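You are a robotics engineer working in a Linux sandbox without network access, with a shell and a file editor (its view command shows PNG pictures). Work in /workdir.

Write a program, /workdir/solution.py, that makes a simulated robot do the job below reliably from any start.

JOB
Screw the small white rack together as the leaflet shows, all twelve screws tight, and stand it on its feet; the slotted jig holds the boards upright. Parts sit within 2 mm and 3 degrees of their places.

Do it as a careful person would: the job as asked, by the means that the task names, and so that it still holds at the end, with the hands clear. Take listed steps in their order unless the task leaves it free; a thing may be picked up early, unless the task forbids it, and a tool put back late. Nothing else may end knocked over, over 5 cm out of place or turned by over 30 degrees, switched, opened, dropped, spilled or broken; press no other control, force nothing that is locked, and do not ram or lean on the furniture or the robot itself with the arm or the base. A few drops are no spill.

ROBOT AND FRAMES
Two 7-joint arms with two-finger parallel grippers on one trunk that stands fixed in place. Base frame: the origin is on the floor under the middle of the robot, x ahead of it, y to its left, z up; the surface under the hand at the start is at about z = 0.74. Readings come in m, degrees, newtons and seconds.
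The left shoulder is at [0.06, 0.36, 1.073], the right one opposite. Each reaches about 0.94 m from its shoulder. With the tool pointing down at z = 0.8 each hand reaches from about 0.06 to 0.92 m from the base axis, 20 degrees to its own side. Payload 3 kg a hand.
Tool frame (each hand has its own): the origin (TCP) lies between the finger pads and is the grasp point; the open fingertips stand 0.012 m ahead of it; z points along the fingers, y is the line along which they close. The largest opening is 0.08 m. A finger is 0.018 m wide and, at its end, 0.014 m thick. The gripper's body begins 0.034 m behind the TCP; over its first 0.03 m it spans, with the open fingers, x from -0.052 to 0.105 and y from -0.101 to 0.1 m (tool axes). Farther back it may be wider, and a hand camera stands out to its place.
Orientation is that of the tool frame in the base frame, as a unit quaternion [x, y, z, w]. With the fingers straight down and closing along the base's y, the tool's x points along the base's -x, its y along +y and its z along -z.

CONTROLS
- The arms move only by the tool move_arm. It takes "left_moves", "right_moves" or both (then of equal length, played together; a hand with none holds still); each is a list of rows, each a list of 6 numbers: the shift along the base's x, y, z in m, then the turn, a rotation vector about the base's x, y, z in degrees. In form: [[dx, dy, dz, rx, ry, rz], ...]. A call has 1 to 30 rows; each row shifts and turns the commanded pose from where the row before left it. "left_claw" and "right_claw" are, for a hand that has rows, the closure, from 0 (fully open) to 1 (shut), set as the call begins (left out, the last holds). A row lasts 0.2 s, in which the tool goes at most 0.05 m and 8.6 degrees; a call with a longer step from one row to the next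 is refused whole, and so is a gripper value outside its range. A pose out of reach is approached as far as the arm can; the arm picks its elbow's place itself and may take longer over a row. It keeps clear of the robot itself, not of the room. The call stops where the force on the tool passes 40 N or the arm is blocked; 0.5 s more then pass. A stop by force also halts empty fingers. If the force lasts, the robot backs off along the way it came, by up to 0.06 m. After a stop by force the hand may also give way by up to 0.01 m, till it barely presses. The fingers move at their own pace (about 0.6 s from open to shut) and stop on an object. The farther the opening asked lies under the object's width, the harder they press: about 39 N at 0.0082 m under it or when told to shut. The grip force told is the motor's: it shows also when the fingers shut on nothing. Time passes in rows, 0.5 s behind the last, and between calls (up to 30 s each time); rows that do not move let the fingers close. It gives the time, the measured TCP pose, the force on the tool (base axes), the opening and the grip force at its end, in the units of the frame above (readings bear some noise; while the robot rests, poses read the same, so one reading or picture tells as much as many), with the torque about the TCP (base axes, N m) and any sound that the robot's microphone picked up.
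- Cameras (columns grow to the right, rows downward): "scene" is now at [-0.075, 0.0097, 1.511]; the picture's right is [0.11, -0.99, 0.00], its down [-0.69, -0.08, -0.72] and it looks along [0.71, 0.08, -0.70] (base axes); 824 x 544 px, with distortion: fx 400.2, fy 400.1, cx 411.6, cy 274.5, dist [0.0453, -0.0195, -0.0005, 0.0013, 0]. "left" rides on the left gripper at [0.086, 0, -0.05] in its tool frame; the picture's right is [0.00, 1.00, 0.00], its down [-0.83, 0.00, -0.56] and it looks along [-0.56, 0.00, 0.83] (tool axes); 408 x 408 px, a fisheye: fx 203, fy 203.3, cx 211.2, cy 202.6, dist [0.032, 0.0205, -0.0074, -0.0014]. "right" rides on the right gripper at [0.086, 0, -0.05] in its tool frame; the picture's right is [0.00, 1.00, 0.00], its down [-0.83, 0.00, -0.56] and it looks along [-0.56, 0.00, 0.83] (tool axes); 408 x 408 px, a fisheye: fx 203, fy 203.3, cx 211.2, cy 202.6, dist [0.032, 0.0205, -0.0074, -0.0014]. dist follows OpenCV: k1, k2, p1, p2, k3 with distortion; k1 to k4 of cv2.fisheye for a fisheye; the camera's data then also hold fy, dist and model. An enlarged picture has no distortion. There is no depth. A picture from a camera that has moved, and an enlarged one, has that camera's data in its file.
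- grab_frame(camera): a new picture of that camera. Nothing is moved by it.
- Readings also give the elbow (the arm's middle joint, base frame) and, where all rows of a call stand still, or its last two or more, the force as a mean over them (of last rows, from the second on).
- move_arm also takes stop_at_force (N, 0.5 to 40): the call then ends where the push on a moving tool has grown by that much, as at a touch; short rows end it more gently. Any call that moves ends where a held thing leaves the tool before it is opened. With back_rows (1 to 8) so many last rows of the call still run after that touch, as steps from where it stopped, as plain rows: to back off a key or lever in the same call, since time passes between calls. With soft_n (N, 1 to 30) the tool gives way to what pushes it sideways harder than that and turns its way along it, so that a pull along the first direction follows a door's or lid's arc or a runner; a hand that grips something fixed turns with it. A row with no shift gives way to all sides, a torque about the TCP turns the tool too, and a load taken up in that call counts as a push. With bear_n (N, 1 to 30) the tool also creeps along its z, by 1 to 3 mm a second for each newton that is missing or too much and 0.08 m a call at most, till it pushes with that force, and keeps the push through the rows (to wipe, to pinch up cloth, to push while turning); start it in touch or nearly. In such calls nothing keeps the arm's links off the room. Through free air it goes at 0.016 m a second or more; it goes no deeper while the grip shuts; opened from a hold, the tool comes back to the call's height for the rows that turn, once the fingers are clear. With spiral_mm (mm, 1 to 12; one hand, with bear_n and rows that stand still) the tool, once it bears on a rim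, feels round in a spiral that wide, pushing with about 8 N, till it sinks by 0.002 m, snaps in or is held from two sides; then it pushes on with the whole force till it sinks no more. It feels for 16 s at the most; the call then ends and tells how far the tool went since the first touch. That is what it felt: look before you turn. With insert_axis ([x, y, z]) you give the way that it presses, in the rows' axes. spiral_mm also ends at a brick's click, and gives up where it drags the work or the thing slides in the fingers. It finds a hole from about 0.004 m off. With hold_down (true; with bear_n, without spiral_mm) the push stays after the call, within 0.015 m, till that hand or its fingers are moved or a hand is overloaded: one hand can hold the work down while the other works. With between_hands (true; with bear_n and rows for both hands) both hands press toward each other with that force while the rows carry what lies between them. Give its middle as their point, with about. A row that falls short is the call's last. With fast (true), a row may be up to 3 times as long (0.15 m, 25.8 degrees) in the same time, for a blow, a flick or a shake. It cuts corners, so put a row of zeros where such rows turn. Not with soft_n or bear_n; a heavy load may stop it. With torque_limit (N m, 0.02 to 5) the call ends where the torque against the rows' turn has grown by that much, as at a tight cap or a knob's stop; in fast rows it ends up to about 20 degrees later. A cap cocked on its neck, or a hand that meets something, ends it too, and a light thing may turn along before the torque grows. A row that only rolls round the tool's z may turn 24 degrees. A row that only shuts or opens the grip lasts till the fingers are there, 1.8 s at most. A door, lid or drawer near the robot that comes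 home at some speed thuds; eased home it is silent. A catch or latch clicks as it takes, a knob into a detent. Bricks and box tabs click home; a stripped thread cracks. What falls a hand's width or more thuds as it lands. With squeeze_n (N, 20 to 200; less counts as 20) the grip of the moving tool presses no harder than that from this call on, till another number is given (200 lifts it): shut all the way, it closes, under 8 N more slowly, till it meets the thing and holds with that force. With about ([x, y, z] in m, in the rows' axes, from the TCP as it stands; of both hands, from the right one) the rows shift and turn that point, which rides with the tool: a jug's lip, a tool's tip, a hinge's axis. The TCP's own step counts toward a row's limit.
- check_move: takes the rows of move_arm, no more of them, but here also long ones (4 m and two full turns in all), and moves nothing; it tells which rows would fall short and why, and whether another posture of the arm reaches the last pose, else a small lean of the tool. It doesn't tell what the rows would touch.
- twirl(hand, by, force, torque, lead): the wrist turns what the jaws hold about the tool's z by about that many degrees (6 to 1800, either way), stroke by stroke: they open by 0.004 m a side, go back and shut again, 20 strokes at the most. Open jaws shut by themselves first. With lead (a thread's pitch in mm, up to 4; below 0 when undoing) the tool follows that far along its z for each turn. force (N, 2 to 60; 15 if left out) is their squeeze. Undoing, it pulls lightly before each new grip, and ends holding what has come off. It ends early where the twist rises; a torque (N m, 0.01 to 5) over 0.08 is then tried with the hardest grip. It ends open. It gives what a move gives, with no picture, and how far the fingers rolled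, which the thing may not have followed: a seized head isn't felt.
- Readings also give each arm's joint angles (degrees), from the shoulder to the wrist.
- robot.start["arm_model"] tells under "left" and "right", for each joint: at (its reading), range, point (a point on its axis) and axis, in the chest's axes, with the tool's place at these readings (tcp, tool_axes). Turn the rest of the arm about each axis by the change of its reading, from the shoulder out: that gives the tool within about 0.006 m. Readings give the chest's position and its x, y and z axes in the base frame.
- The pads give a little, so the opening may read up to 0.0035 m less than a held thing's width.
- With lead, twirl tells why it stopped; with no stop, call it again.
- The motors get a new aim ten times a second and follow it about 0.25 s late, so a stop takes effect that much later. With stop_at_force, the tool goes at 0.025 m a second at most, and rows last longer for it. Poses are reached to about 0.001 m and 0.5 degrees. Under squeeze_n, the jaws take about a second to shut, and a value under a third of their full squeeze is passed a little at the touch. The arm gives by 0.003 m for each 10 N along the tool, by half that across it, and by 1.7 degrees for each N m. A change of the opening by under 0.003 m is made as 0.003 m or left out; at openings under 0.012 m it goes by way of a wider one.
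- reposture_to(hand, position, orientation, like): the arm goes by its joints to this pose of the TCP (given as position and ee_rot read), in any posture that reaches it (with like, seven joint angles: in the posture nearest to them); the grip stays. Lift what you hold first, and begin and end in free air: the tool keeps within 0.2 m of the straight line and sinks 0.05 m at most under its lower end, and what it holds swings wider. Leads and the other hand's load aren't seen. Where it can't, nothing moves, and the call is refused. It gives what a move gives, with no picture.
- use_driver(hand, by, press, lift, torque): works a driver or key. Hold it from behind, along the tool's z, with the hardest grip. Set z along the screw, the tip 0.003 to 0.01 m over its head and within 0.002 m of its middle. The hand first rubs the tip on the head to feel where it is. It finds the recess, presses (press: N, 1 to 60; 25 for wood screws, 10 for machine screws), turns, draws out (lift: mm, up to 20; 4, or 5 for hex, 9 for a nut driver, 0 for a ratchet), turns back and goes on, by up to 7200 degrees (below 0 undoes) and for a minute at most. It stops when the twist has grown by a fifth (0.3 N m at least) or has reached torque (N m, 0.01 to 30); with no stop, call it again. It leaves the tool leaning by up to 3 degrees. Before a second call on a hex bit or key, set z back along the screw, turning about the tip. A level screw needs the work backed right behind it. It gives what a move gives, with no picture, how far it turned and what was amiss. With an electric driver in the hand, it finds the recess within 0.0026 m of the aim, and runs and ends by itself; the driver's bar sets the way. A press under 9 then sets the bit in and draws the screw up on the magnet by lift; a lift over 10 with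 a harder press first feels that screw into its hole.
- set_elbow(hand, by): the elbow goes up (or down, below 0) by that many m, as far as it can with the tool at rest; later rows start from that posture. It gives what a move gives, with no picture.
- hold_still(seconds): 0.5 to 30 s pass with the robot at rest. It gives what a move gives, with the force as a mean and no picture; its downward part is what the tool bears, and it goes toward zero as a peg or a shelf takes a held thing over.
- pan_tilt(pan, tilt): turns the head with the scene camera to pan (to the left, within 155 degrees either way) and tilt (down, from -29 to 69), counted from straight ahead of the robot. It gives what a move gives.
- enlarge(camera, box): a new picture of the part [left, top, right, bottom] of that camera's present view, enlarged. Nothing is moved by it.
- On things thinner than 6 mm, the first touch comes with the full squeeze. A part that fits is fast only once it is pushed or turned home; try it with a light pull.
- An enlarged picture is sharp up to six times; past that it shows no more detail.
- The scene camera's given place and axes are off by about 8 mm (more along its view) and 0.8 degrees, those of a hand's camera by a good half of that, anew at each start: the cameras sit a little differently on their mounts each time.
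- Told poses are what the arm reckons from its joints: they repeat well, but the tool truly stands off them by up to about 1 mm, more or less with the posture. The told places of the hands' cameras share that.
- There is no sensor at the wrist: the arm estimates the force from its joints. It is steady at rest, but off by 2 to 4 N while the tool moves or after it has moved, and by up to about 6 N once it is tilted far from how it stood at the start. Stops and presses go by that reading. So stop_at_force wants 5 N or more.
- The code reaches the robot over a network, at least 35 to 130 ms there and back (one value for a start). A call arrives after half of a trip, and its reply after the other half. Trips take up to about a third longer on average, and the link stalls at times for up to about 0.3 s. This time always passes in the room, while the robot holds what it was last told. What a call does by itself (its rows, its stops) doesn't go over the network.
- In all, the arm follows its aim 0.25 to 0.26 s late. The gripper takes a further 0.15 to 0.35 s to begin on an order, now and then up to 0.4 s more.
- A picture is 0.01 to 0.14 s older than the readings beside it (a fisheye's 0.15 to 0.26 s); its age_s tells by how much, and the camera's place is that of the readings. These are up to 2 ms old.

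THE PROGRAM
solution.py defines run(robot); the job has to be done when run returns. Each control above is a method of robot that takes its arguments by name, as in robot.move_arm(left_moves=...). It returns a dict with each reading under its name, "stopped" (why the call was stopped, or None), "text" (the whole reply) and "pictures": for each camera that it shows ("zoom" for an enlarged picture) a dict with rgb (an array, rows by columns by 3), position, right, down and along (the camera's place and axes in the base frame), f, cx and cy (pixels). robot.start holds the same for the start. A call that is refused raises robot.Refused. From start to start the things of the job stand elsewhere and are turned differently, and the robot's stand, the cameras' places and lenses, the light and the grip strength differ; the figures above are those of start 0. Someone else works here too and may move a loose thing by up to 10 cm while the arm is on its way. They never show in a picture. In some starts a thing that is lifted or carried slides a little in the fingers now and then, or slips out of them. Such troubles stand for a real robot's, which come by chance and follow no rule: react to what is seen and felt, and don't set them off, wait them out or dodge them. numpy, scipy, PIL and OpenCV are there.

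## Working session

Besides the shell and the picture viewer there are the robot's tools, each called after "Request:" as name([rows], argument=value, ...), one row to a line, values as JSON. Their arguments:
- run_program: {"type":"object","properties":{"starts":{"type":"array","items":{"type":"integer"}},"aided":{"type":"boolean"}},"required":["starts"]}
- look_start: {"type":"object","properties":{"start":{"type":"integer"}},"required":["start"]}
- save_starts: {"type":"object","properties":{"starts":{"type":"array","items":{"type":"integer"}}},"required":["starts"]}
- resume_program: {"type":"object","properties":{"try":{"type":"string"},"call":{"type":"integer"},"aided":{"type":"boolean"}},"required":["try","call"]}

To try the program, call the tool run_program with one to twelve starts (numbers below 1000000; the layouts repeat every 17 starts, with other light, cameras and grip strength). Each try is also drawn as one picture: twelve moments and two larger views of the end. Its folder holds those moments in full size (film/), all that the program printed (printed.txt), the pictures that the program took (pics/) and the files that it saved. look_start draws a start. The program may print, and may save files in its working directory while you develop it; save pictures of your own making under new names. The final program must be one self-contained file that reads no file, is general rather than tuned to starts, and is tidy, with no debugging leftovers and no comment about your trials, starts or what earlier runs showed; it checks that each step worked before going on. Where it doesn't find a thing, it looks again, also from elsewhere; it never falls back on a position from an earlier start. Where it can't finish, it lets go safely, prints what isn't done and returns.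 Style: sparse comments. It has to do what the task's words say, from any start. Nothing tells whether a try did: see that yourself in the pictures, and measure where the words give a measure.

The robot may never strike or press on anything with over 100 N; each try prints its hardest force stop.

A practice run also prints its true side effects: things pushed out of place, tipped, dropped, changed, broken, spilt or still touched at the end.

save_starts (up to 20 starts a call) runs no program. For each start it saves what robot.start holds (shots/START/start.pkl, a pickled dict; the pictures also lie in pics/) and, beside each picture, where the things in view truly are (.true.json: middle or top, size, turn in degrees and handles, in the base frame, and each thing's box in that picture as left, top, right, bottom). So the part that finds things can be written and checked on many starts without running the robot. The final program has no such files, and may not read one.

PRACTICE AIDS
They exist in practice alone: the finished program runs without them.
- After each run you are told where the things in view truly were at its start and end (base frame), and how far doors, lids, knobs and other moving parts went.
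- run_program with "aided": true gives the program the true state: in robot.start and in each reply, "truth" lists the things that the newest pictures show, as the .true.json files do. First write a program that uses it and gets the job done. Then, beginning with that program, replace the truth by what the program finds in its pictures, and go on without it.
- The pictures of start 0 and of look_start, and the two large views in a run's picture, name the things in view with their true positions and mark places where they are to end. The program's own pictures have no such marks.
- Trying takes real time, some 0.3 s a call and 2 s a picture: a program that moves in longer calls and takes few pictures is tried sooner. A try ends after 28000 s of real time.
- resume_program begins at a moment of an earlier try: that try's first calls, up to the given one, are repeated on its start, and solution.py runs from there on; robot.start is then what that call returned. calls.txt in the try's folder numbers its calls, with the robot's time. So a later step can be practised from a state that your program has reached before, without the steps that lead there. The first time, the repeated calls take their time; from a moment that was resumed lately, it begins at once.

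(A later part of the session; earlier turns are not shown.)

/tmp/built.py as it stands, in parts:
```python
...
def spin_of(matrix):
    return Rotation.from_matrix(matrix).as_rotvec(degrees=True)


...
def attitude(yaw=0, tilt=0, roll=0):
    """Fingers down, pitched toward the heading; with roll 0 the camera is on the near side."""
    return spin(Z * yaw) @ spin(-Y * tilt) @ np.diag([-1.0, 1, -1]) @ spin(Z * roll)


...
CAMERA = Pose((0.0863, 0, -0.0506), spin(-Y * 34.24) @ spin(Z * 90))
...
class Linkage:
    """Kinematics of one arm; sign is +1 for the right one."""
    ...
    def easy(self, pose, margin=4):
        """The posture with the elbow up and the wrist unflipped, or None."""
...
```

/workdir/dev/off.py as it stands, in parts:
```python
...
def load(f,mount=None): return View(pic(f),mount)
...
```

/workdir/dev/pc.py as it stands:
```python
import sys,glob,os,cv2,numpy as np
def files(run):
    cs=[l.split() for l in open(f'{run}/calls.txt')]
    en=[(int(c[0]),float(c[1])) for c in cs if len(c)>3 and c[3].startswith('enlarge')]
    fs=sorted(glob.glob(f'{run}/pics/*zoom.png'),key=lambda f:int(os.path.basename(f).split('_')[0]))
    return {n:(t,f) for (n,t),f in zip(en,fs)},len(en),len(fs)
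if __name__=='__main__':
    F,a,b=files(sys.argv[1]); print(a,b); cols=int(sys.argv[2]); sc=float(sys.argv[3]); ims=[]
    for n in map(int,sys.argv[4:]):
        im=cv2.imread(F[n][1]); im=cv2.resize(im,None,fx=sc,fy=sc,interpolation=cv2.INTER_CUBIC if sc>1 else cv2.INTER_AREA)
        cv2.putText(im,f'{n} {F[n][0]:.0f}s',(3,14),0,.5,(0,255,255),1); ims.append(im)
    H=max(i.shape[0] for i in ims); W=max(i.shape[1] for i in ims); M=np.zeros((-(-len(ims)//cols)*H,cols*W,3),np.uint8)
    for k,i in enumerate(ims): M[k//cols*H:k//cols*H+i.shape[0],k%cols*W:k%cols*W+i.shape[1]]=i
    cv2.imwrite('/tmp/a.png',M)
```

```bash
cd /workdir; cat > /tmp/q1.py <<'E'
exec(open('/workdir/dev/off.py').read())
sys.path.insert(0,'/workdir/dev'); from pc import files
L=Linkage(-1)
for run,rng in (('runs/062_start132',(465,600)),):
    F,a,b=files(run)
    for n in sorted(F):
        if rng[0]<=n<=rng[1]:
            v=load(F[n][1],CAMERA); t=v.tool
            e=L.easy(t,0)
            print(n,F[n][0],t.p*1e3,np.round(spin_of(t.R@attitude().T),1), None if e is None else np.round(e), round(np.linalg.norm(t.p-L.shoulder),3))
E
python3 /tmp/q1.py; tail -60 runs/062_start132/calls.txt
```

```text
465 637.4 [ 731.9361  -15.4051 1056.6274] [ -2.3 -15.2 -14.9] [30. 33.  0. 77. -5. 55. 17.] 0.77
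467 640.0 [758.2712 256.9072 994.1296] [ -1.  -15.6  -3.9] [ 10.  24.  -1. 101.  -0.  39.   5.] 0.71
468 640.1 [758.2699 256.9012 994.1263] [ -1.  -15.6  -3.9] [ 10.  24.  -1. 101.  -0.  39.   5.] 0.71
469 640.2 [758.2689 256.8886 994.1258] [ -1.  -15.6  -3.9] [ 10.  24.  -1. 101.  -1.  39.   5.] 0.71
471 643.7 [770.1437 254.7629 830.3003] [-20.3 -19.7 -89.8] [   1.   48.    3.   84.   30.   51. -108.] 0.758
472 643.8 [770.1558 254.7633 830.3918] [-20.3 -19.7 -89.8] [   1.   48.    3.   84.   30.   51. -108.] 0.758
473 643.8 [770.1603 254.6632 830.3917] [-20.3 -19.7 -89.8] [   1.   48.    3.   84.   30.   51. -108.] 0.758
481 655.9 [672.9462   1.4431 955.4438] [  0.4 -25.3   4.6] [ 33.  27.  -2. 105. -27.  30.  58.] 0.72
482 656.0 [672.9458   1.4481 955.344 ] [  0.4 -25.3   4.6] [ 33.  27.  -2. 105. -27.  30.  58.] 0.72
483 656.0 [672.9458   1.4481 955.344 ] [  0.4 -25.3   4.6] [ 33.  27.  -2. 105. -27.  30.  58.] 0.72
485 657.7 [673.2612   1.0449 940.9155] [  0.5 -25.4   4.5] [ 34.  29.  -3. 105. -28.  29.  59.] 0.723
487 658.9 [673.2725   0.6456 940.846 ] [  0.5 -25.5   4.5] [ 34.  29.  -3. 105. -28.  28.  59.] 0.723
489 660.2 [673.1022   0.3146 940.8696] [  0.4 -25.7   4.6] [ 33.  29.  -2. 105. -29.  28.  60.] 0.723
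500 677.0 [ 732.053   -15.4428 1057.1679] [ -1.9 -15.  -15.1] [30. 34.  0. 77. -5. 55. 17.] 0.77
501 677.0 [ 732.0502  -15.4586 1057.1732] [ -1.9 -15.  -15.1] [30. 34.  0. 77. -5. 55. 17.] 0.77
502 677.1 [ 732.0456  -15.4693 1057.1673] [ -1.9 -15.  -15.1] [30. 34.  0. 77. -5. 55. 17.] 0.77
504 679.8 [759.1784 255.8491 999.7799] [ -0.6 -15.4  -4.3] [ 10.  24.  -1. 101.  -1.  40.   5.] 0.711
505 679.8 [759.1797 255.8547 999.7833] [ -0.6 -15.4  -4.3] [ 10.  24.  -1. 101.  -1.  40.   5.] 0.711
506 680.0 [759.1804 255.7426 999.8892] [ -0.6 -15.4  -4.3] [ 10.  24.  -1. 101.  -1.  40.   5.] 0.711
508 683.6 [772.5539 254.219  830.8464] [-19.9 -20.  -90.6] [   2.   48.    2.   84.   31.   51. -109.] 0.76
509 683.6 [772.5655 254.1198 830.8329] [-19.9 -20.  -90.6] [   2.   48.    2.   84.   31.   51. -109.] 0.76
510 683.7 [772.5655 254.1198 830.8329] [-19.9 -20.  -90.6] [   2.   48.    2.   84.   31.   51. -109.] 0.76
517 694.8 [674.1143   3.6586 955.548 ] [  1.2 -25.4   4.7] [ 34.  27.  -3. 104. -27.  30.  58.] 0.72
518 694.8 [674.1111   3.5847 955.537 ] [  1.2 -25.4   4.7] [ 34.  27.  -3. 104. -27.  30.  58.] 0.72
519 694.9 [674.1117   3.5781 955.5373] [  1.2 -25.4   4.7] [ 34.  27.  -3. 104. -27.  30.  58.] 0.72
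521 696.6 [673.9156   2.9696 941.6742] [  1.2 -25.4   4.7] [ 33.  29.  -1. 104. -30.  30.  60.] 0.722
523 697.8 [673.7302   1.3013 941.6756] [  1.2 -25.5   4.7] [ 33.  29.  -2. 104. -29.  29.  60.] 0.723
525 699.0 [673.8498   2.7443 941.7533] [  1.1 -25.7   4.8] [ 34.  29.  -2. 104. -29.  29.  60.] 0.722
474 644.9 s move_arm
475 646.0 s move_arm
476 647.2 s move_arm
477 648.3 s move_arm
478 649.4 s set_elbow
479 654.7 s move_arm
480 655.8 s move_arm
481 655.9 s enlarge
482 656.0 s enlarge
483 656.0 s enlarge
484 657.7 s move_arm
485 657.7 s enlarge
486 658.9 s move_arm
487 658.9 s enlarge
488 660.1 s move_arm
489 660.2 s enlarge
490 661.3 s move_arm
491 666.2 s move_arm
492 667.1 s set_elbow
493 667.8 s move_arm
494 668.8 s move_arm
495 670.3 s move_arm
496 671.5 s move_arm
497 672.4 s move_arm
498 673.3 s set_elbow
499 676.9 s move_arm
500 677.0 s enlarge
501 677.0 s enlarge
502 677.1 s enlarge
503 679.7 s move_arm
504 679.8 s enlarge
505 679.8 s enlarge
506 680.0 s enlarge
507 683.5 s move_arm
508 683.6 s enlarge
509 683.6 s enlarge
510 683.7 s enlarge
511 684.8 s move_arm
512 685.9 s move_arm
513 687.1 s move_arm
514 688.2 s move_arm
515 689.4 s set_elbow
516 694.7 s move_arm
517 694.8 s enlarge
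518 694.8 s enlarge
519 694.9 s enlarge
520 696.5 s move_arm
521 696.6 s enlarge
522 697.8 s move_arm
523 697.8 s enlarge
524 699.0 s move_arm
525 699.0 s enlarge
526 700.2 s move_arm
527 701.4 s set_elbow
528 706.4 s move_arm
529 708.1 s move_arm
530 709.1 s move_arm
531 710.5 s move_arm
532 711.6 s set_elbow
533 714.6 s move_arm
```

```bash
cd /workdir; python3 dev/pc.py runs/062_start132 3 0.9 471 472 473 481 482 483 517 518 519; grep -n "def check_grip" -A22 src/*.py | cut -d- -f3- ; cat src/g_stock.py
```

```text
213 213
src/g_stock.py:135:    def check_grip(self, arm):
        """Measure how the held thing sits in the fingers."""
        thing = arm.held
        views = self.glance(arm, thing)
        thing.pose = views[0].tool @ arm.grip
        self.fit(thing, views, FREE)
        arm.grip = views[0].tool.inverse() @ thing.pose

    def places(self, arm, thing, width, moved):
        """Where a thing may be: where it was, then what the hand's camera and the head's turn up around there."""
        last = thing.pose
        if not moved:
            yield last
        for by_hand in (True, False):
            thing.pose = last
            if by_hand and not self.take_stance(arm, last.p, FROM_AFAR, width):
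                continue
            views = [arm.look(thing.corners(0.08))] if by_hand else self.clear_view()
            found = locate(LADDER if thing.shape in FRAMES else thing.shape, views, last.p, (0.13, 0.13), last.yaw, 40)
            measured = [self.measure(thing, facing(pose, last.yaw), views, FLAT, 0.01) for pose, _ in found]
            yield from (pose for _, pose in sorted(measured, key=lambda pair: -pair[0])[:2 if by_hand else 3])
        thing.pose = last



# ---------------------------------------------------------------- taking stock

FROM_ABOVE, FROM_CLOSE, FROM_AFAR = (0, 15, 10, 0.26, 0), (0, 15, -3, 0.17, 0), (0, 20, 10, 0.38, 0)


def block(name, *spans, pose=Pose()):
    return Thing(Shape(name, Boxes(*spans)), pose)


def facing(pose, yaw):
    """Of a symmetric thing's two poses, the one that heads nearer to the yaw."""
    return pose if abs(wrap(pose.yaw - yaw)) <= 90 else pose.turned(spin(Z * 180))


class Workshop(Bench):
    """Finds the things and keeps track of them."""

    def __init__(self, robot):
        super().__init__(robot)
        self.loose, self.tight, self.jig_home, self.jig_free = [], [], None, False

    def clear_view(self):
        for arm in sorted((self.left, self.right), key=lambda arm: abs(arm.told.p[1])):
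            self.park(arm)
        return self.overview()

    def find(self, shape, views, height, turn=90, count=3):
        found = locate(shape, views, np.array([0.75, 0.05, self.table + height]), (0.25, 0.6), turn=turn, count=count)
        if found[0][1] < 0.25:
            raise Trouble(f'cannot find the {shape.name}')
        return [pose for pose, _ in found]

    def find_frames(self, views):
        first, *others = self.find(LADDER, views, 0.02, count=5)
        second = next((pose for pose in others if pose.apart(first)[0] > 0.13), None)
        if second is None:
            raise Trouble('cannot find both frames')
        return sorted((first, second), key=lambda pose: abs(pose.p[1]))

    def find_table_front(self, views, limit):
        """The first long edge of the table top that lies nearer than the limit."""
        points = grid(Pose((limit - 0.1, 0, self.table)), (0.1, 0.35), 0.002)
        strength = cue_map('edge', views, points)[..., 0].mean(0)
        columns = np.nonzero(strength > 0.6 * strength.max())[0]
        return points[0, columns[-1], 0]

    def calibrate_arm(self, arm):
        top = self.table
        self.things = [block('unknown', [(0.55, 1.1), (-0.5, 0.65), (top, top + 0.11)],
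                             [(0.78, 1.1), (-0.45, 0.3), (top, top + 0.23)])]
        views = self.clear_view()
        near, far = self.find_frames(views)
        holder = self.find(HOLDER, views, 0, turn=30)[0]
        self.things = [block('unknown', [(0.5, 1.1), (-0.6, 0.65), (top, top + 0.015)],
                             [(near.p[0] + 0.05, 1.1), (-0.6, 0.65), (top, top + 0.045)],
                             [(0.55, 1.1), (far.p[1] + 0.05, 0.7), (top, top + 0.11)],
                             [(holder.p[0] + 0.04, 1.1), (-0.7, holder.p[1] + 0.1), (top, top + 0.23)])]
        frame = self.calibrate(arm, near)
        self.park(arm)
        return frame

    def calibrate_cameras(self):
        self.call('pan_tilt', pan=0, tilt=45)
        self.lens['scene'] = self.call('grab_frame', camera='scene')['pictures']['scene']
        poses = [self.persist(self.calibrate_arm, arm, tries=6) for arm in (self.left, self.right)]
        self.table = np.mean([pose.p[2] for pose in poses]) - THICK
        self.calibrate_scene(poses[1])

    def take_stock(self):
        views, top = self.clear_view(), self.table
        self.frames = [Thing(shape, pose.at_height(top + height))
                       for shape, pose, height in zip(FRAMES, self.find_frames(views), (THICK, CLEATS + THICK))]
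        self.jig = Thing(JIG, self.find(JIG, views, JIG_HEIGHT)[0])
        self.holder = Thing(HOLDER, self.find(HOLDER, views, 0, turn=30)[0])
        self.driver = Thing(DRIVER, self.holder.pose @ Pose(DRIVER_HOLE))
        self.hand_driver = Thing(Shape('hand driver', HAND_DRIVER), self.holder.pose)
        boards = self.find(BOARDS, views, 0.008 + BOARD_WIDTH / 2)[0]
        self.boards = [Thing(BOARD, boards @ Pose(Y * y)) for y in (-0.05, 0, 0.05)]
        self.table_front = self.find_table_front(views, min(thing.corners(0)[:, 0].min()
                                                            for thing in (self.holder, self.jig)) - 0.02)
        insert = block('insert', [(-0.15, 0.15), (-0.24, 0.1), (-0.056, -0.047)], pose=boards)
        self.things = [*self.frames, self.jig, self.holder, self.driver, self.hand_driver, *self.boards, insert,
                       self.backdrop(self.jig, 0.5, 0), self.backdrop(self.frames[1], 0.1, 0.3)]
        middle = (self.holder.corners(0)[:, 1].max() + insert.corners(0)[:, 1].min()) / 2
        self.work_place = Pose((self.table_front + 0.085, middle + 0.02, top + JIG_HEIGHT))

    def backdrop(self, thing, right, left):
        """The space behind a thing, where the leaflet leans."""
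        x = max(thing.corners(0)[:, 0].max(), self.holder.corners(0)[:, 0].max()) + 0.035
        y = thing.corners(0)[:, 1]
        return block('backdrop', [(0, 0.3), (y.min() - right, y.max() + left), (0, 0.32)],
                     pose=Pose((x, 0, self.table), spin(Y * 20)))

    def others(self, *things):
        return self.obstacles(things)

    def mistaken(self, thing, pose):
        """Whether a frame seen at this pose is the other one, whose holes show under it."""
        return thing in self.frames and any((abs(other.pose.p - pose.p) < [0.06, 0.06, THICK / 2]).all()
                                            for other in self.frames if other is not thing)

    def measure(self, thing, pose, views, free, reach, holes=4, least=0.4):
        """How well the views bear out a thing near a pose (0: not at all), and the pose. Holes count before edges."""
        shape, cover, support = thing.shape, self.others(thing), 0
        for arm in (self.left, self.right):
            cover += arm.hand(arm.told, load=arm.held is not thing)
        if shape not in FRAMES or self.loose:
            fitted, share, count = refine(shape, views, pose, free, (reach, 0.003, 0.0015, 0.001), cover=cover)
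            self.note('edges', shape.name, count, round(share, 2), fitted.p.round(4), spin_of(fitted.R).round(2))
            if count >= 30 and share > least:
                support, pose = count, fitted
        if len(shape.holes) and not (shape in FRAMES and self.loose):
            rough = pose if support else refine(shape, views, pose, FLAT, (reach,), hole_marks)[0]
            fitted, share, count = refine(shape, views, rough, free, (0.003, 0.002), hole_marks)
            self.note('holes', shape.name, count, round(share, 2), fitted.p.round(4), spin_of(fitted.R).round(2))
            if count >= holes and share > 0.7 and not self.mistaken(thing, fitted):
                support, pose = support + 20 * count, fitted
        return support, pose

    def fit(self, thing, views, free=LEVEL, reach=0.006, holes=4):
        """Update a thing's pose from the views, if they bear it out."""
        support, thing.pose = self.measure(thing, thing.pose, views, free, reach, holes, 0.66 if thing.shape is JIG else 0.4)
        return support > 0

    def glance(self, arm, thing):
        """Close pictures of a thing from where the hand is."""
        if thing.shape in (*FRAMES, SHELVES):
            return [arm.look(thing.pose(rectangle((u - 0.014, u + 0.014), (-0.055, 0.055))[:, 0])) for u in (-PITCH, 0, PITCH)]
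        if thing.shape is JIG:
            return [arm.look(thing.pose(rectangle((-0.065, 0.065), (y - 0.04, y + 0.04))[:, 0])) for y in (-PITCH, 0, PITCH)]
        return [arm.look(thing.corners(0.015))]

    def check_grip(self, arm):
        """Measure how the held thing sits in the fingers."""
        thing = arm.held
        views = self.glance(arm, thing)
        thing.pose = views[0].tool @ arm.grip
        self.fit(thing, views, FREE)
        arm.grip = views[0].tool.inverse() @ thing.pose

    def places(self, arm, thing, width, moved):
        """Where a thing may be: where it was, then what the hand's camera and the head's turn up around there."""
        last = thing.pose
        if not moved:
            yield last
        for by_hand in (True, False):
            thing.pose = last
            if by_hand and not self.take_stance(arm, last.p, FROM_AFAR, width):
                continue
            views = [arm.look(thing.corners(0.08))] if by_hand else self.clear_view()
            found = locate(LADDER if thing.shape in FRAMES else thing.shape, views, last.p, (0.13, 0.13), last.yaw, 40)
            measured = [self.measure(thing, facing(pose, last.yaw), views, FLAT, 0.01) for pose, _ in found]
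            yield from (pose for _, pose in sorted(measured, key=lambda pair: -pair[0])[:2 if by_hand else 3])
        thing.pose = last

    def sight(self, arm, thing, stance, free=LEVEL, width=None, moved=False):
        """Measure a thing with the hand's camera, searching for it if it has moved; gives the views."""
        for pose in self.places(arm, thing, width, moved):
            thing.pose = pose
            if self.take_stance(arm, pose.p, stance, width):
                views = self.glance(arm, thing)
                if self.fit(thing, views, free, holes=5):
                    return views
        raise Trouble(f'cannot find the {thing.shape.name} again')
```

View /tmp/a.png

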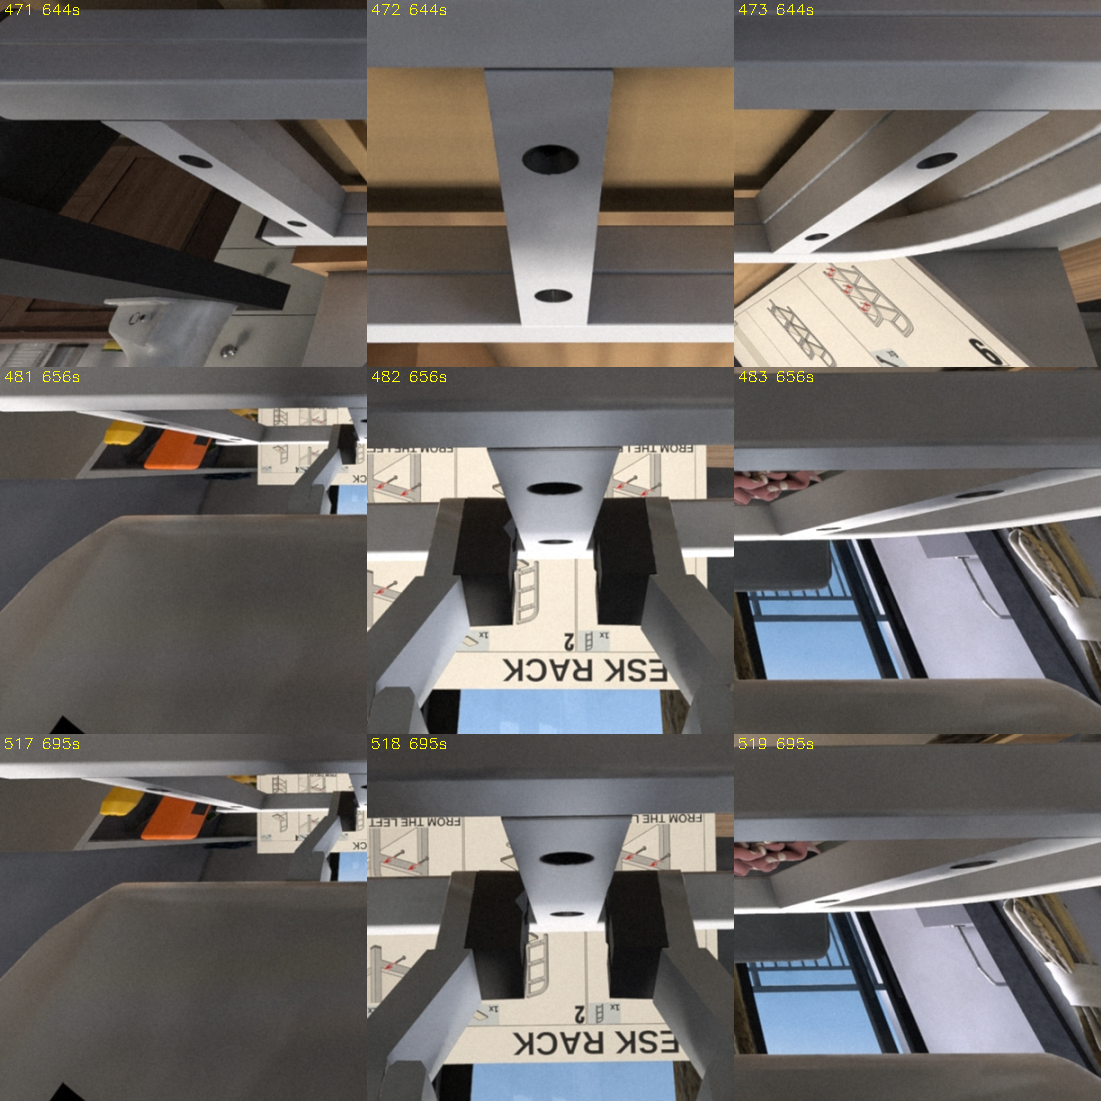

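```bash
cd /workdir; cat dev/recal.py; cat src/d_shapes.py | head -120; python3 - <<'E'
import json
for t in json.load(open('/workdir/shots/13/pics/000_scene.true.json'))['things']: print(t['name'],t.get('centre'),t.get('size'),t.get('turn'))
E
```

```text
# offline camera mount of a final-build run, from its calibration pictures
sys.path.insert(0,'/workdir/dev'); from pc import files
def recal(run,frame,first,last):
    F,_,_=files(run); views=[load(F[n][1],CAMERA) for n in F if first<=n<=last]
    views=[v for v in views if 0.15<v.pose.p[2]-0.754<0.45]
    frame=locate(LADDER,views[:1],frame.p,(0.05,0.05),frame.yaw,8)[0][0]
    seen=[(v,m) for v in views if (m:=hole_marks(v,FRAMES[0],frame,0.018))]; units=np.array([1e-3]*3+[0.1]*3)
    def errors(c):
        for v,_ in seen: v.pose=v.tool@CAMERA.nudged(c[:6]*units)
        mv=frame.nudged(c[6:]*units)
        return np.r_[np.concatenate([misfit(v,m,mv) for v,m in seen])*1e3,c[:6]*0.01,c[9:11]*0.05,[(mv.p[2]-0.754)*1e3]*8]
    fit=least_squares(errors,np.zeros(12),loss='soft_l1',f_scale=0.2); print('recal',len(seen),np.percentile(abs(fit.fun),85),fit.x[:6])
    return CAMERA.nudged(fit.x[:6]*units)


# ---------------------------------------------------------------- the things

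THICK = 0.014
BOARD_LENGTH, BOARD_WIDTH = 0.17, 0.095
PITCH = 0.1
JIG_HEIGHT, SLOT_DEPTH, SLOT_RIM = 0.04, 0.032, 0.0176
CLEATS = 0.018
PLATE, BLOCK, STAND = 0.008, 0.028, 0.07
DRIVER_HOLE = np.array([0.093, 0.045, PLATE])
HAND_DRIVER = Boxes([(0.088, 0.098), (-0.05, -0.04), (STAND, 0.1)], [(0.08, 0.107), (-0.058, -0.032), (0.095, 0.12)],
                    [(0.076, 0.112), (-0.063, -0.027), (0.115, 0.202)])
SCREW_LENGTH, HEAD_RADIUS, SHANK_RADIUS = 0.03, 0.00385, 0.00175
COUNTERSINK, PILOT = 0.0042, 0.0015
HOLES = np.array([(u, v, 0) for u in (-PITCH, 0, PITCH) for v in (-0.028, 0.028)])


def loop(corners, z=0.0, closed=True):
    """Edges on an upward face, in the form of Boxes.edges."""
    corners = [np.array([*c, z]) for c in corners]
    return np.array([[a, b, Z, Z] for a, b in zip(corners, corners[1:] + corners[:closed])])


def line(a, b):
    return loop([a, b], closed=False)


def rectangle(x, y, z=0.0):
    return loop([(x[0], y[0]), (x[1], y[0]), (x[1], y[1]), (x[0], y[1])], z)


class Shape:
    """solid: for clearance; outline and stripes (light or dark): to search by; edges and holes: to measure by."""

    def __init__(self, name, solid, outline=np.zeros((0, 4, 3)), edges=None, stripes=None, holes=(), radius=0.0):
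        self.name, self.solid, self.outline, self.edges = name, solid, outline, edges
        self.holes, self.radius = np.reshape(holes, (-1, 3)), radius
        self.cues = [('edge', outline[:, :2])] + [(kind, lines[:, :2]) for kind, lines in (stripes or {}).items()]
        if len(holes):
            self.cues.append(('spot', np.stack([self.holes, self.holes + X * 1e-3], 1)))


class Thing:
    def __init__(self, shape, pose):
        self.shape, self.pose = shape, pose

    @property
    def solid(self):
        return self.shape.solid.at(self.pose)

    def corners(self, margin=0.01):
        return self.solid.grown(margin).corners()


def frame_shape(name, hand):
    """Origin on the outer face over the middle rung, x toward the top; the round corner is at y of sign `hand`."""
    def rail(inset):
        side, top, radius = 0.0625 - inset, 0.175 - inset, 0.05 - inset
        arc = [(0.125 + radius * np.sin(a), hand * (0.0125 + radius * np.cos(a))) for a in np.linspace(0, np.pi / 2, 7)]
        return loop([(-0.132, hand * side), *arc, (top, -hand * side), (-0.132, -hand * side)], closed=False)

    rungs = [line((u + side, -0.0485), (u + side, 0.0485)) for u in (-PITCH, 0, PITCH) for side in (-0.008, 0.008)]
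    outline = np.vstack([rail(0), rail(THICK), *rungs])
    depth = (-THICK, 0)
    solid = Boxes([(-0.135, 0.175), (0.0485, 0.0625), depth], [(-0.135, 0.175), (-0.0625, -0.0485), depth],
                  [(0.135, 0.175), (-0.0625, 0.0625), depth],
                  *([(u - 0.008, u + 0.008), (-0.0485, 0.0485), depth] for u in (-PITCH, 0, PITCH)))
    return Shape(name, solid, outline, outline, {'light': rail(THICK / 2)}, HOLES, COUNTERSINK)


def board_shape(name, places):
    """Boards on their long edge, origin in the middle, x along them."""
    length, top = (-BOARD_LENGTH / 2, BOARD_LENGTH / 2), BOARD_WIDTH / 2
    across = [(y - THICK / 2, y + THICK / 2) for y in places]
    solid = Boxes(*([length, y, (-top, top)] for y in across))
    tops = np.vstack([loop([(length[0], y), (length[1], y)], top, False) for y in places])
    return Shape(name, solid, np.vstack([rectangle(length, y, top) for y in across]), solid.edges(), {'light': tops})


def shelves_shape():
    """The standing boards in the axes of a frame on them, origin in the middle of their upper ends."""
    across, wide = [(u - THICK / 2, u + THICK / 2) for u in (-PITCH, 0, PITCH)], (-BOARD_WIDTH / 2, BOARD_WIDTH / 2)
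    edges = Boxes(*([u, wide, (-0.08, 0)] for u in across)).edges()
    shape = Shape('boards', Boxes(*([u, wide, (-BOARD_LENGTH, 0)] for u in across)),
                  np.vstack([rectangle(u, wide) for u in across]), edges[edges[:, :2, 2].max(1) > -0.01])
    shape.holes, shape.radius = HOLES, PILOT
    return shape


def jig_shape():
    """Origin in the middle of the top, slots along x."""
    solid = Boxes([(-0.06, 0.06), (-0.135, 0.135), (-JIG_HEIGHT, 0)])
    slots = np.vstack([rectangle((-0.049, 0.049), (y - 0.0085, y + 0.0085)) for y in (-PITCH, 0, PITCH)])
    shade = np.vstack([line((-0.045, y), (0.045, y)) for y in (-PITCH, 0, PITCH)])
    outline = np.vstack([rectangle((-0.06, 0.06), (-0.135, 0.135)), slots])
    return Shape('jig', solid, outline, outline, {'dark': shade})


def holder_shape():
    """Origin on the table under the middle, x toward the drivers."""
    block, stand = [(-0.1375, -0.0025), (-0.09, 0.09)], [(0.061, 0.125), (-0.08, 0.08)]
    solid = Boxes([(-0.145, 0.145), (-0.09, 0.09), (0, PLATE)], [*block, (PLATE, BLOCK)], [*stand, (PLATE, STAND)])
    holes = [(-0.07 + 0.045 * i, 0.045 * j, BLOCK) for i in (-1, 0, 1) for j in (-1.5, -0.5, 0.5, 1.5)]
    around = np.array([-0.005, 0.005])
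    return Shape('holder', solid, np.vstack([rectangle(*block, BLOCK), rectangle(*stand, STAND)]), solid.edges(),
                 {'orange': rectangle(DRIVER_HOLE[0] + around, DRIVER_HOLE[1] + around, 0.17)}, holes, 0.00225)


def driver_shape():
    """The electric driver, origin at the tip of its bit, z toward the handle."""
    body = Boxes([(-0.021, 0.021), (-0.021, 0.021), (0.112, 0.22)])
    way_bar = Boxes([(-0.033, 0.022), (-0.008, 0.008), (0.094, 0.111)])
    solid = body + way_bar + Boxes([(-0.017, 0.017)] * 2 + [(0.084, 0.112)], [(-0.004, 0.004)] * 2 + [(0, 0.084)])
    return Shape('driver', solid, rectangle((-0.021, 0.021), (-0.021, 0.021), 0.22), body.edges(),
                 {'orange': rectangle((-0.012, 0.012), (-0.012, 0.012), 0.22)})


FRAMES = frame_shape('first frame', -1), frame_shape('second frame', 1)
BOARD, BOARDS = board_shape('board', [0]), board_shape('boards', [-0.05, 0, 0.05])
small ladder frame [0.695, 0.0, 0.747] [0.31, 0.125, 0.014] None
small shelf board [0.793, 0.463, 0.795] [0.17, 0.095, 0.014] None
small shelf board [0.792, 0.413, 0.795] [0.17, 0.095, 0.014] None
small shelf board [0.79, 0.363, 0.795] [0.17, 0.095, 0.014] None
small ladder frame [0.788, 0.256, 0.765] [0.31, 0.125, 0.014] None
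electric cross screwdriver [0.872, -0.256, 0.901] [0.042, 0.042, 0.134] None
shelf board insert [0.79, 0.338, 0.755] [0.29, 0.33, 0.03] None
screw holder [0.78, -0.3, 0.775] [0.18, 0.29, 0.07] None
cross screwdriver [0.874, -0.345, 0.843] [0.032, 0.028, 0.19] None
way bar (green end pushed in: it drives in; red: o [0.867, -0.256, 0.85] None None
slotted jig [0.847, 0.024, 0.76] [0.27, 0.12, 0.04] None
```

```bash
cd /workdir; cat src/e_find.py; cat src/a_geometry.py
```

```text
# ---------------------------------------------------------------- finding and measuring

def cue_map(kind, views, points):
    """How clearly each point of a plane shows an edge (as a doubled angle), a stripe, a spot or orange."""
    pitch = np.linalg.norm(points[0, 1] - points[0, 0])
    total, count = np.zeros(points.shape[:2] + (2,), np.float32), np.zeros(points.shape[:2], np.float32)
    for view in views:
        plan, seen = view.plan(points), view.sees(points, 6)
        if kind == 'edge':
            plan = cv2.GaussianBlur(plan, (0, 0), 0.7)
            gx, gy = (cv2.Sobel(plan, cv2.CV_32F, *order, scale=1 / 8) for order in ((1, 0), (0, 1)))
            xx, yy, xy = (gx * gx).sum(2), (gy * gy).sum(2), (gx * gy).sum(2)
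            total += np.dstack([xx - yy, 2 * xy]) * (seen / (xx + yy + 0.07 ** 2))[..., None]
        elif kind == 'orange':
            total[..., 0] += np.clip((plan[..., 0] - plan[..., 1] - 0.45) / 0.15, 0, 1) * seen
        else:
            window = np.ones((2 * int((0.007 if kind == 'spot' else 0.017) / pitch) + 1,) * 2, np.uint8)
            if kind == 'light':
                relief = cv2.morphologyEx(plan[..., 2], cv2.MORPH_TOPHAT, window)
            else:
                relief = cv2.morphologyEx(plan.mean(2), cv2.MORPH_BLACKHAT, window)
            total[..., 0] += np.minimum(relief / 0.4, 1) * seen
        count += seen
    return total / np.maximum(count, 1)[..., None]


def stencil(kind, lines, side):
    """The pattern that lines (in pixels from the middle) leave on a cue map, less its surroundings."""
    image = np.zeros((2 * side + 1, 2 * side + 1, 2), np.float32)
    for a, b in lines:
        length = np.linalg.norm(b - a)
        x, y = np.round(np.linspace(a, b, 1 + int(2 * length))[:, :2] + side).astype(int).T
        value = -level(2 * heading(b - a)) if kind == 'edge' else X
        np.add.at(image, (y, x), value[:2] * length / len(x))
    blur = {'edge': 3.5, 'spot': 3.5, 'orange': 30}.get(kind, 7)
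    return cv2.GaussianBlur(image, (0, 0), 0.8) - 0.8 * cv2.GaussianBlur(image, (0, 0), blur)


def search(shape, views, centre, half, yaws, pitch=0.002, count=1):
    """The best flat poses, with their scores, of a shape whose origin is near `centre`, at that height."""
    side = int(np.linalg.norm(shape.outline[:, :2, :2], axis=2).max() / pitch) + 12
    layers = []
    for kind, lines in shape.cues:
        weight = pitch / np.linalg.norm(lines[:, 1] - lines[:, 0], axis=1).sum() / len(shape.cues)
        for z in np.unique(lines[:, 0, 2]):
            points = grid(Pose(centre + Z * z), np.add(half, side * pitch), pitch)
            layers.append((kind, lines[lines[:, 0, 2] == z] / pitch, cue_map(kind, views, points) * weight))
    best = turns = None
    for yaw in yaws:
        score = sum(cv2.matchTemplate(np.float32(cues), stencil(kind, lines @ spin(Z * yaw).T, side), cv2.TM_CCORR)
                    for kind, lines, cues in layers)
        if best is None:
            best, turns = score, np.full(score.shape, float(yaw))
        turns[score > best] = yaw
        best = np.maximum(best, score)
    found = []
    for _ in range(count):
        row, column = np.unravel_index(best.argmax(), best.shape)
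        x, y = centre[:2] + (np.array([column, row]) - (np.array(best.shape[::-1]) - 1) / 2) * pitch
        found.append((Pose.flat(x, y, centre[2], turns[row, column]), float(best[row, column])))
        cv2.circle(best, (int(column), int(row)), int(0.06 / pitch), -1, -1)
    return found


def locate(shape, views, centre, half, yaw=0, turn=90, count=3):
    """A coarse search, then a fine one at the likeliest places; gives poses and scores, the best first."""
    rough = search(shape, views, centre, half, yaw + np.arange(-turn, turn + 1, 4.0), 0.004, count)
    fine = [search(shape, views, pose.p, (0.01, 0.01), pose.yaw + np.array([-3, -1, 1, 3]))[0] for pose, _ in rough]
    return sorted(fine, key=lambda found: -found[1])


def identify_frame(views, pose):
    """Which frame has its holes at the pose, and its pose the right way round."""
    def likeness(choice):
        rail = choice[0].cues[1][1]
        points = np.linspace(rail[:, 0], rail[:, 1], 200).reshape(-1, 3)
        points = choice[1](points[points[:, 0] > 0.14])
        tones = [view.sample(view.project(points[view.sees(points)])[None])[0, :, 2]
                 for view in views if view.sees(points).any()]
        return np.mean(np.concatenate(tones)) if tones else 0.0

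    return max(itertools.product(FRAMES, (pose, pose.turned(spin(Z * 180)))), key=likeness)


def edge_marks(view, shape, pose, reach, cover=Boxes(), spacing=0.004):
    """Points of the shape's visible edges, with the edge found beside each in the picture."""
    eye = pose.local(view.pose.p)
    points, ways = [], []
    for a, b, *normals in shape.edges:
        if max(unit(eye - (a + b) / 2) @ normal for normal in normals) > 0.03:
            count = max(1, int(np.linalg.norm(b - a) / spacing))
            points.append(a + (b - a) * (np.arange(count)[:, None] + 0.5) / count)
            ways.append(np.tile(unit(b - a), (count, 1)))
    return trace(view, pose, np.vstack(points), np.vstack(ways), reach, shape.solid.at(pose) + cover) if points else None


def trace(view, pose, points, ways, reach, cover, dark=False):
    """Find the edges that run along `ways` beside the points; with `dark`, those that are dark on one given side."""
    keep = view.sees(pose(points), 5) & ~cover.hide(view.pose.p, pose(points))
    if not keep.any():
        return None
    points, ways = points[keep], ways[keep]
    pixels, scale = view.project(pose(points)), view.scale(pose(points))
    along = unit(view.project(pose(points + ways * 1e-3)) - pixels)
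    across = along[:, ::-1] * [-1, 1]
    span = np.maximum(reach * scale, 2.5)
    offsets = np.linspace(-1.25, 1.25, 41) * span[:, None]
    line = pixels[:, None] + offsets[..., None] * across[:, None]
    half = np.maximum(span / 16, 0.8)[:, None, None] * across[:, None]
    slope = sum(view.sample(line + side + half) - view.sample(line + side - half)
                for side in (along[:, None] * k for k in (-2, -1, 0, 1, 2))) / 5
    slope = np.maximum(slope.mean(2), 0) if dark else np.linalg.norm(slope, axis=2)
    peak = 1 + (slope * np.exp(-0.7 * (offsets / span[:, None]) ** 2))[:, 1:-1].argmax(1)
    rows = np.arange(len(peak))
    left, top, right = (slope[rows, peak + k] for k in (-1, 0, 1))
    shift = offsets[rows, peak] + span / 16 * np.clip((right - left) / (4 * top - 2 * left - 2 * right + 1e-9), -1, 1)
    weight = np.clip(top / 0.2, 0, 1) * (top > 0.05)
    return points, pixels + shift[:, None] * across, across / scale[:, None], weight


def find_hole(view, pose, radius, reach):
    """The pixel of the middle of a dark disc near the origin of a pose, on its xy plane, or None."""
    pitch = radius / 8
    points = grid(pose, reach + 2 * radius, pitch)
    if not view.sees(pose(np.array([[1, 0, 0], [-1, 0, 0], [0, 1, 0], [0, -1, 0]]) * radius * 1.3)).all():
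        return None
    plan = view.plan(points).mean(2)
    y, x = np.mgrid[-14:15, -14:15]
    distance = np.hypot(x, y)
    inner, outer = distance < 7.5, (distance > 9) & (distance < 13)
    match = cv2.matchTemplate(plan, np.float32(outer / outer.sum() - inner / inner.sum()), cv2.TM_CCORR)
    _, contrast, _, place = cv2.minMaxLoc(match)
    if contrast < 0.3:
        return None
    middle = np.array(place) + 14.0
    light = np.exp(plan)
    angles = np.linspace(0, 2 * np.pi, 40, endpoint=False)
    spokes, radii = np.c_[np.cos(angles), np.sin(angles)], np.linspace(4, 12, 33)
    for _ in range(2):
        profile = view.sample(middle + spokes[:, None] * radii[:, None], light)
        slope = np.maximum(np.diff(profile, axis=1), 0) ** 2 + 1e-9
        rim = slope @ (radii[1:] + radii[:-1]) / 2 / slope.sum(1)
        circle = least_squares(lambda v: spokes @ v[:2] + v[2] - rim, [0, 0, 8], loss='cauchy', f_scale=0.3)
        middle = middle + circle.x[:2]
    if abs(circle.x[2] - 8) > 2 or np.median(abs(circle.fun)) > 0.6:
        return None
    return view.project(pose([*((middle - (np.array(plan.shape) - 1) / 2) * pitch), 0]))


def hole_marks(view, shape, pose, reach, cover=Boxes()):
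    """Like edge_marks, two marks for each hole that shows."""
    marks = []
    for hole in shape.holes[~cover.hide(view.pose.p, pose(shape.holes))]:
        pixel = find_hole(view, pose @ Pose(hole), shape.radius, reach)
        if pixel is not None:
            marks += [(hole, pixel, axis / view.scale(pose(hole)), 1.0) for axis in np.eye(2)]
    return tuple(map(np.array, zip(*marks))) if marks else None


def misfit(view, marks, pose):
    points, pixels, across, _ = marks
    return ((view.project(pose(points)) - pixels) * across).sum(1)


def freedom(pose, shifts=(), turns=()):
    """Unit steps of a pose along and about directions of the base frame."""
    return np.array([np.r_[way @ pose.R * 1e-3, 0, 0, 0] for way in shifts]
                    + [np.r_[0, 0, 0, way @ pose.R * 0.5] for way in turns])


FREE = np.diag([1e-3] * 3 + [0.5] * 3)
FLAT, LEVEL = FREE[[0, 1, 5]], FREE[[0, 1, 2, 5]]


def refine(shape, views, pose, free=FLAT, reaches=(0.006, 0.003, 0.0015, 0.001), marker=edge_marks, cover=Boxes()):
    """Fit the pose to the pictures; gives it with the share of marks that agree, and the number of their points."""
    share, agreed = 0.0, 0
    for reach in reaches:
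        seen = [(view, marks) for view in views if (marks := marker(view, shape, pose, reach, cover))]
        if not seen:
            return pose, 0.0, 0
        weight = np.concatenate([marks[3] for _, marks in seen])

        def errors(change):
            moved = pose.nudged(change @ free)
            return np.r_[np.concatenate([misfit(view, marks, moved) for view, marks in seen]) * weight / reach,
                         change * 2e-5 / reach]

        fit = least_squares(errors, np.zeros(len(free)), loss='cauchy', f_scale=0.25, max_nfev=12)
        pose = pose.nudged(fit.x @ free)
        good = (weight > 0) & (abs(fit.fun[:len(weight)]) < 0.5 * weight)
        share, agreed = good.mean(), len(np.unique(np.vstack([marks[0] for _, marks in seen])[good], axis=0))
    return pose, share, agreed
"""Assemble the desk rack: boards into the jig, frames on top, twelve screws, then stand it up."""
import contextlib
import itertools

import cv2
import numpy as np
from scipy.optimize import least_squares
from scipy.spatial.transform import Rotation

X, Y, Z = np.eye(3)


class Trouble(Exception):
    """A step did not work out."""


class Bump(Trouble):
    """A move was stopped or fell short."""


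class Barred(Trouble):
    """There is no clear way to a pose."""


class Lost(Trouble):
    """The held thing left the fingers."""


class Failure(Exception):
    """A step that the job needs has failed for good."""


# ---------------------------------------------------------------- geometry

def unit(v):
    v = np.asarray(v, float)
    return v / np.linalg.norm(v, axis=-1, keepdims=True)


def wrap(degrees, period=360):
    return (degrees + period / 2) % period - period / 2


def whole_steps(values, step):
    return np.round(values / step - 0.05 * np.sign(values)) * step


def spin(degrees):
    return Rotation.from_rotvec(np.asarray(degrees, float), degrees=True).as_matrix()


def spin_of(matrix):
    return Rotation.from_matrix(matrix).as_rotvec(degrees=True)


def spin_between(a, b):
    axis = np.cross(unit(a), unit(b))
    sine = np.linalg.norm(axis)
    return spin(axis / max(sine, 1e-12) * np.degrees(np.arctan2(sine, unit(a) @ unit(b))))


def heading(v):
    return np.degrees(np.arctan2(v[1], v[0]))


def level(yaw):
    return np.array([np.cos(np.radians(yaw)), np.sin(np.radians(yaw)), 0.0])


def attitude(yaw=0, tilt=0, roll=0):
    """Fingers down, pitched toward the heading; with roll 0 the camera is on the near side."""
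    return spin(Z * yaw) @ spin(-Y * tilt) @ np.diag([-1.0, 1, -1]) @ spin(Z * roll)


class Pose:
    def __init__(self, p=(0, 0, 0), R=None):
        self.p = np.array(p, float)
        self.R = np.eye(3) if R is None else np.array(R, float)

    @staticmethod
    def flat(x, y, z, yaw):
        return Pose((x, y, z), spin(Z * yaw))

    @staticmethod
    def holding(local, place, R):
        """The pose with axes R that has its point `local` at `place`."""
        return Pose(np.asarray(place) - R @ np.asarray(local), R)

    def __call__(self, points):
        return self.p + np.asarray(points, float) @ self.R.T

    def __matmul__(self, other):
        return Pose(self(other.p), self.R @ other.R)

    def __add__(self, shift):
        return Pose(self.p + shift, self.R)

    def __sub__(self, shift):
        return Pose(self.p - shift, self.R)

    @property
    def yaw(self):
        return heading(self.R[:, 0])

    def local(self, points):
        return (np.asarray(points, float) - self.p) @ self.R

    def inverse(self):
        return Pose(-self.p @ self.R, self.R.T)

    def at_height(self, z):
        return Pose((self.p[0], self.p[1], z), self.R)

    def turned(self, R, about=None):
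        about = self.p if about is None else about
        return Pose(about + R @ (self.p - about), R @ self.R)

    def back(self, distance):
        return self - self.R[:, 2] * distance

    def nudged(self, six):
        """Shifted (m) and turned (degrees) in its own axes."""
        return self @ Pose(six[:3], spin(six[3:]))

    def apart(self, other):
        return np.linalg.norm(other.p - self.p), np.linalg.norm(spin_of(other.R @ self.R.T))

    def toward(self, other, step, turn, about=(0, 0, 0)):
        """Poses on the way to another; the own point `about` goes straight."""
        start, end, twist = self(about), other(about), spin_of(other.R @ self.R.T)
        angle = np.linalg.norm(twist)
        way = np.linalg.norm(end - start) + np.radians(angle) * np.linalg.norm(about)
        count = max(1, int(np.ceil(max(way / step, angle / turn))))
        return [Pose.holding(about, start + (end - start) * k, spin(twist * k) @ self.R)
                for k in np.arange(1, count + 1) / count]


class Boxes:
    """Oriented boxes: middles, axes and half sizes."""

    def __init__(self, *spans):
        spans = np.array(spans, float).reshape(-1, 3, 2)
        self.c, self.h = spans.mean(2), np.ptp(spans, axis=2) / 2
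        self.R = np.tile(np.eye(3), (len(spans), 1, 1))

    @staticmethod
    def of(c, R, h):
        boxes = Boxes()
        boxes.c, boxes.R, boxes.h = c, R, h
        return boxes

    def __add__(self, other):
        return Boxes.of(*(np.concatenate([getattr(self, k), getattr(other, k)]) for k in 'cRh'))

    def __getitem__(self, keep):
        return Boxes.of(self.c[keep], self.R[keep], self.h[keep])

    def at(self, pose):
        return Boxes.of(pose(self.c), pose.R @ self.R, self.h)

    def grown(self, margin):
        return Boxes.of(self.c, self.R, self.h + margin)

    def near(self, point, distance):
        outside = np.maximum(abs(np.einsum('bki,bk->bi', self.R, point - self.c)) - self.h, 0)
        return self[np.linalg.norm(outside, axis=1) < distance]

    def corners(self):
        signs = np.array(list(itertools.product((-1, 1), repeat=3)))
        return (self.c[:, None] + np.einsum('bij,bkj->bki', self.R, self.h[:, None] * signs)).reshape(-1, 3)

    def gap(self, other):
        """A lower bound of the distance to the other boxes, by separating axes."""
        if not len(self.c) or not len(other.c):
            return 1.0
        C = np.einsum('aki,bkj->abij', self.R, other.R)
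        t = np.einsum('aki,abk->abi', self.R, other.c[None] - self.c[:, None])
        A, ha, hb = abs(C), self.h[:, None], other.h[None]
        gaps = np.maximum((abs(t) - ha - (A * hb[:, :, None]).sum(3)).max(2),
                          (abs((C * t[..., None]).sum(2)) - hb - (A * ha[..., None]).sum(2)).max(2))
        a, b = np.nonzero(gaps < 0.03)
        if len(a):
            C, A, t, ha, hb = C[a, b], A[a, b], t[a, b, :, None], self.h[a, :, None], other.h[b, None]
            i, j = [1, 2, 0], [2, 0, 1]
            cross = (abs(t[:, j] * C[:, i] - t[:, i] * C[:, j]) - ha[:, i] * A[:, j] - ha[:, j] * A[:, i]
                     - hb[..., i] * A[..., j] - hb[..., j] * A[..., i])
            sine = np.sqrt(np.maximum(1 - C * C, 0))
            cross = np.where(sine > 0.02, cross / np.maximum(sine, 0.02), -1)
            gaps[a, b] = np.maximum(gaps[a, b], cross.max((1, 2)))
        return gaps.min()

    def edges(self):
        """Each edge as its two ends and the outward normals of its two faces."""
        found = []
        for c, R, h in zip(self.c, self.R, self.h):
            for axis, s, t in itertools.product(range(3), (-1, 1), (-1, 1)):
                i, j = (axis + 1) % 3, (axis + 2) % 3
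                middle = c + s * h[i] * R[:, i] + t * h[j] * R[:, j]
                found.append([middle - h[axis] * R[:, axis], middle + h[axis] * R[:, axis], s * R[:, i], t * R[:, j]])
        return np.array(found)

    def hide(self, eye, points):
        """Which of the points lie behind a box, seen from the eye; a box right at the eye is the camera's own."""
        start = np.einsum('bki,bk->bi', self.R, eye - self.c)[None]
        way = np.einsum('bki,nk->nbi', self.R, points - eye)
        way = np.where(abs(way) < 1e-9, 1e-9, way)
        near, far = (-self.h + 3e-4 - start) / way, (self.h - 3e-4 - start) / way
        enter, leave = np.minimum(near, far).max(2), np.maximum(near, far).min(2)
        return ((enter < leave) & (enter < 1) & (enter * np.linalg.norm(way, axis=2) > 0.015)).any(1)
```

```bash
cd /workdir; ls runs/062_start132/film; python3 dev/pc.py runs/062_start132 3 0.9 463 464 465 500 501 502 485 489 525; cp /tmp/a.png /tmp/b.png
```

```text
00_0s.png
01_23s.png
02_48s.png
03_79s.png
04_104s.png
05_161s.png
06_206s.png
07_265s.png
08_333s.png
09_474s.png
10_584s.png
11_715s.png
213 213
```

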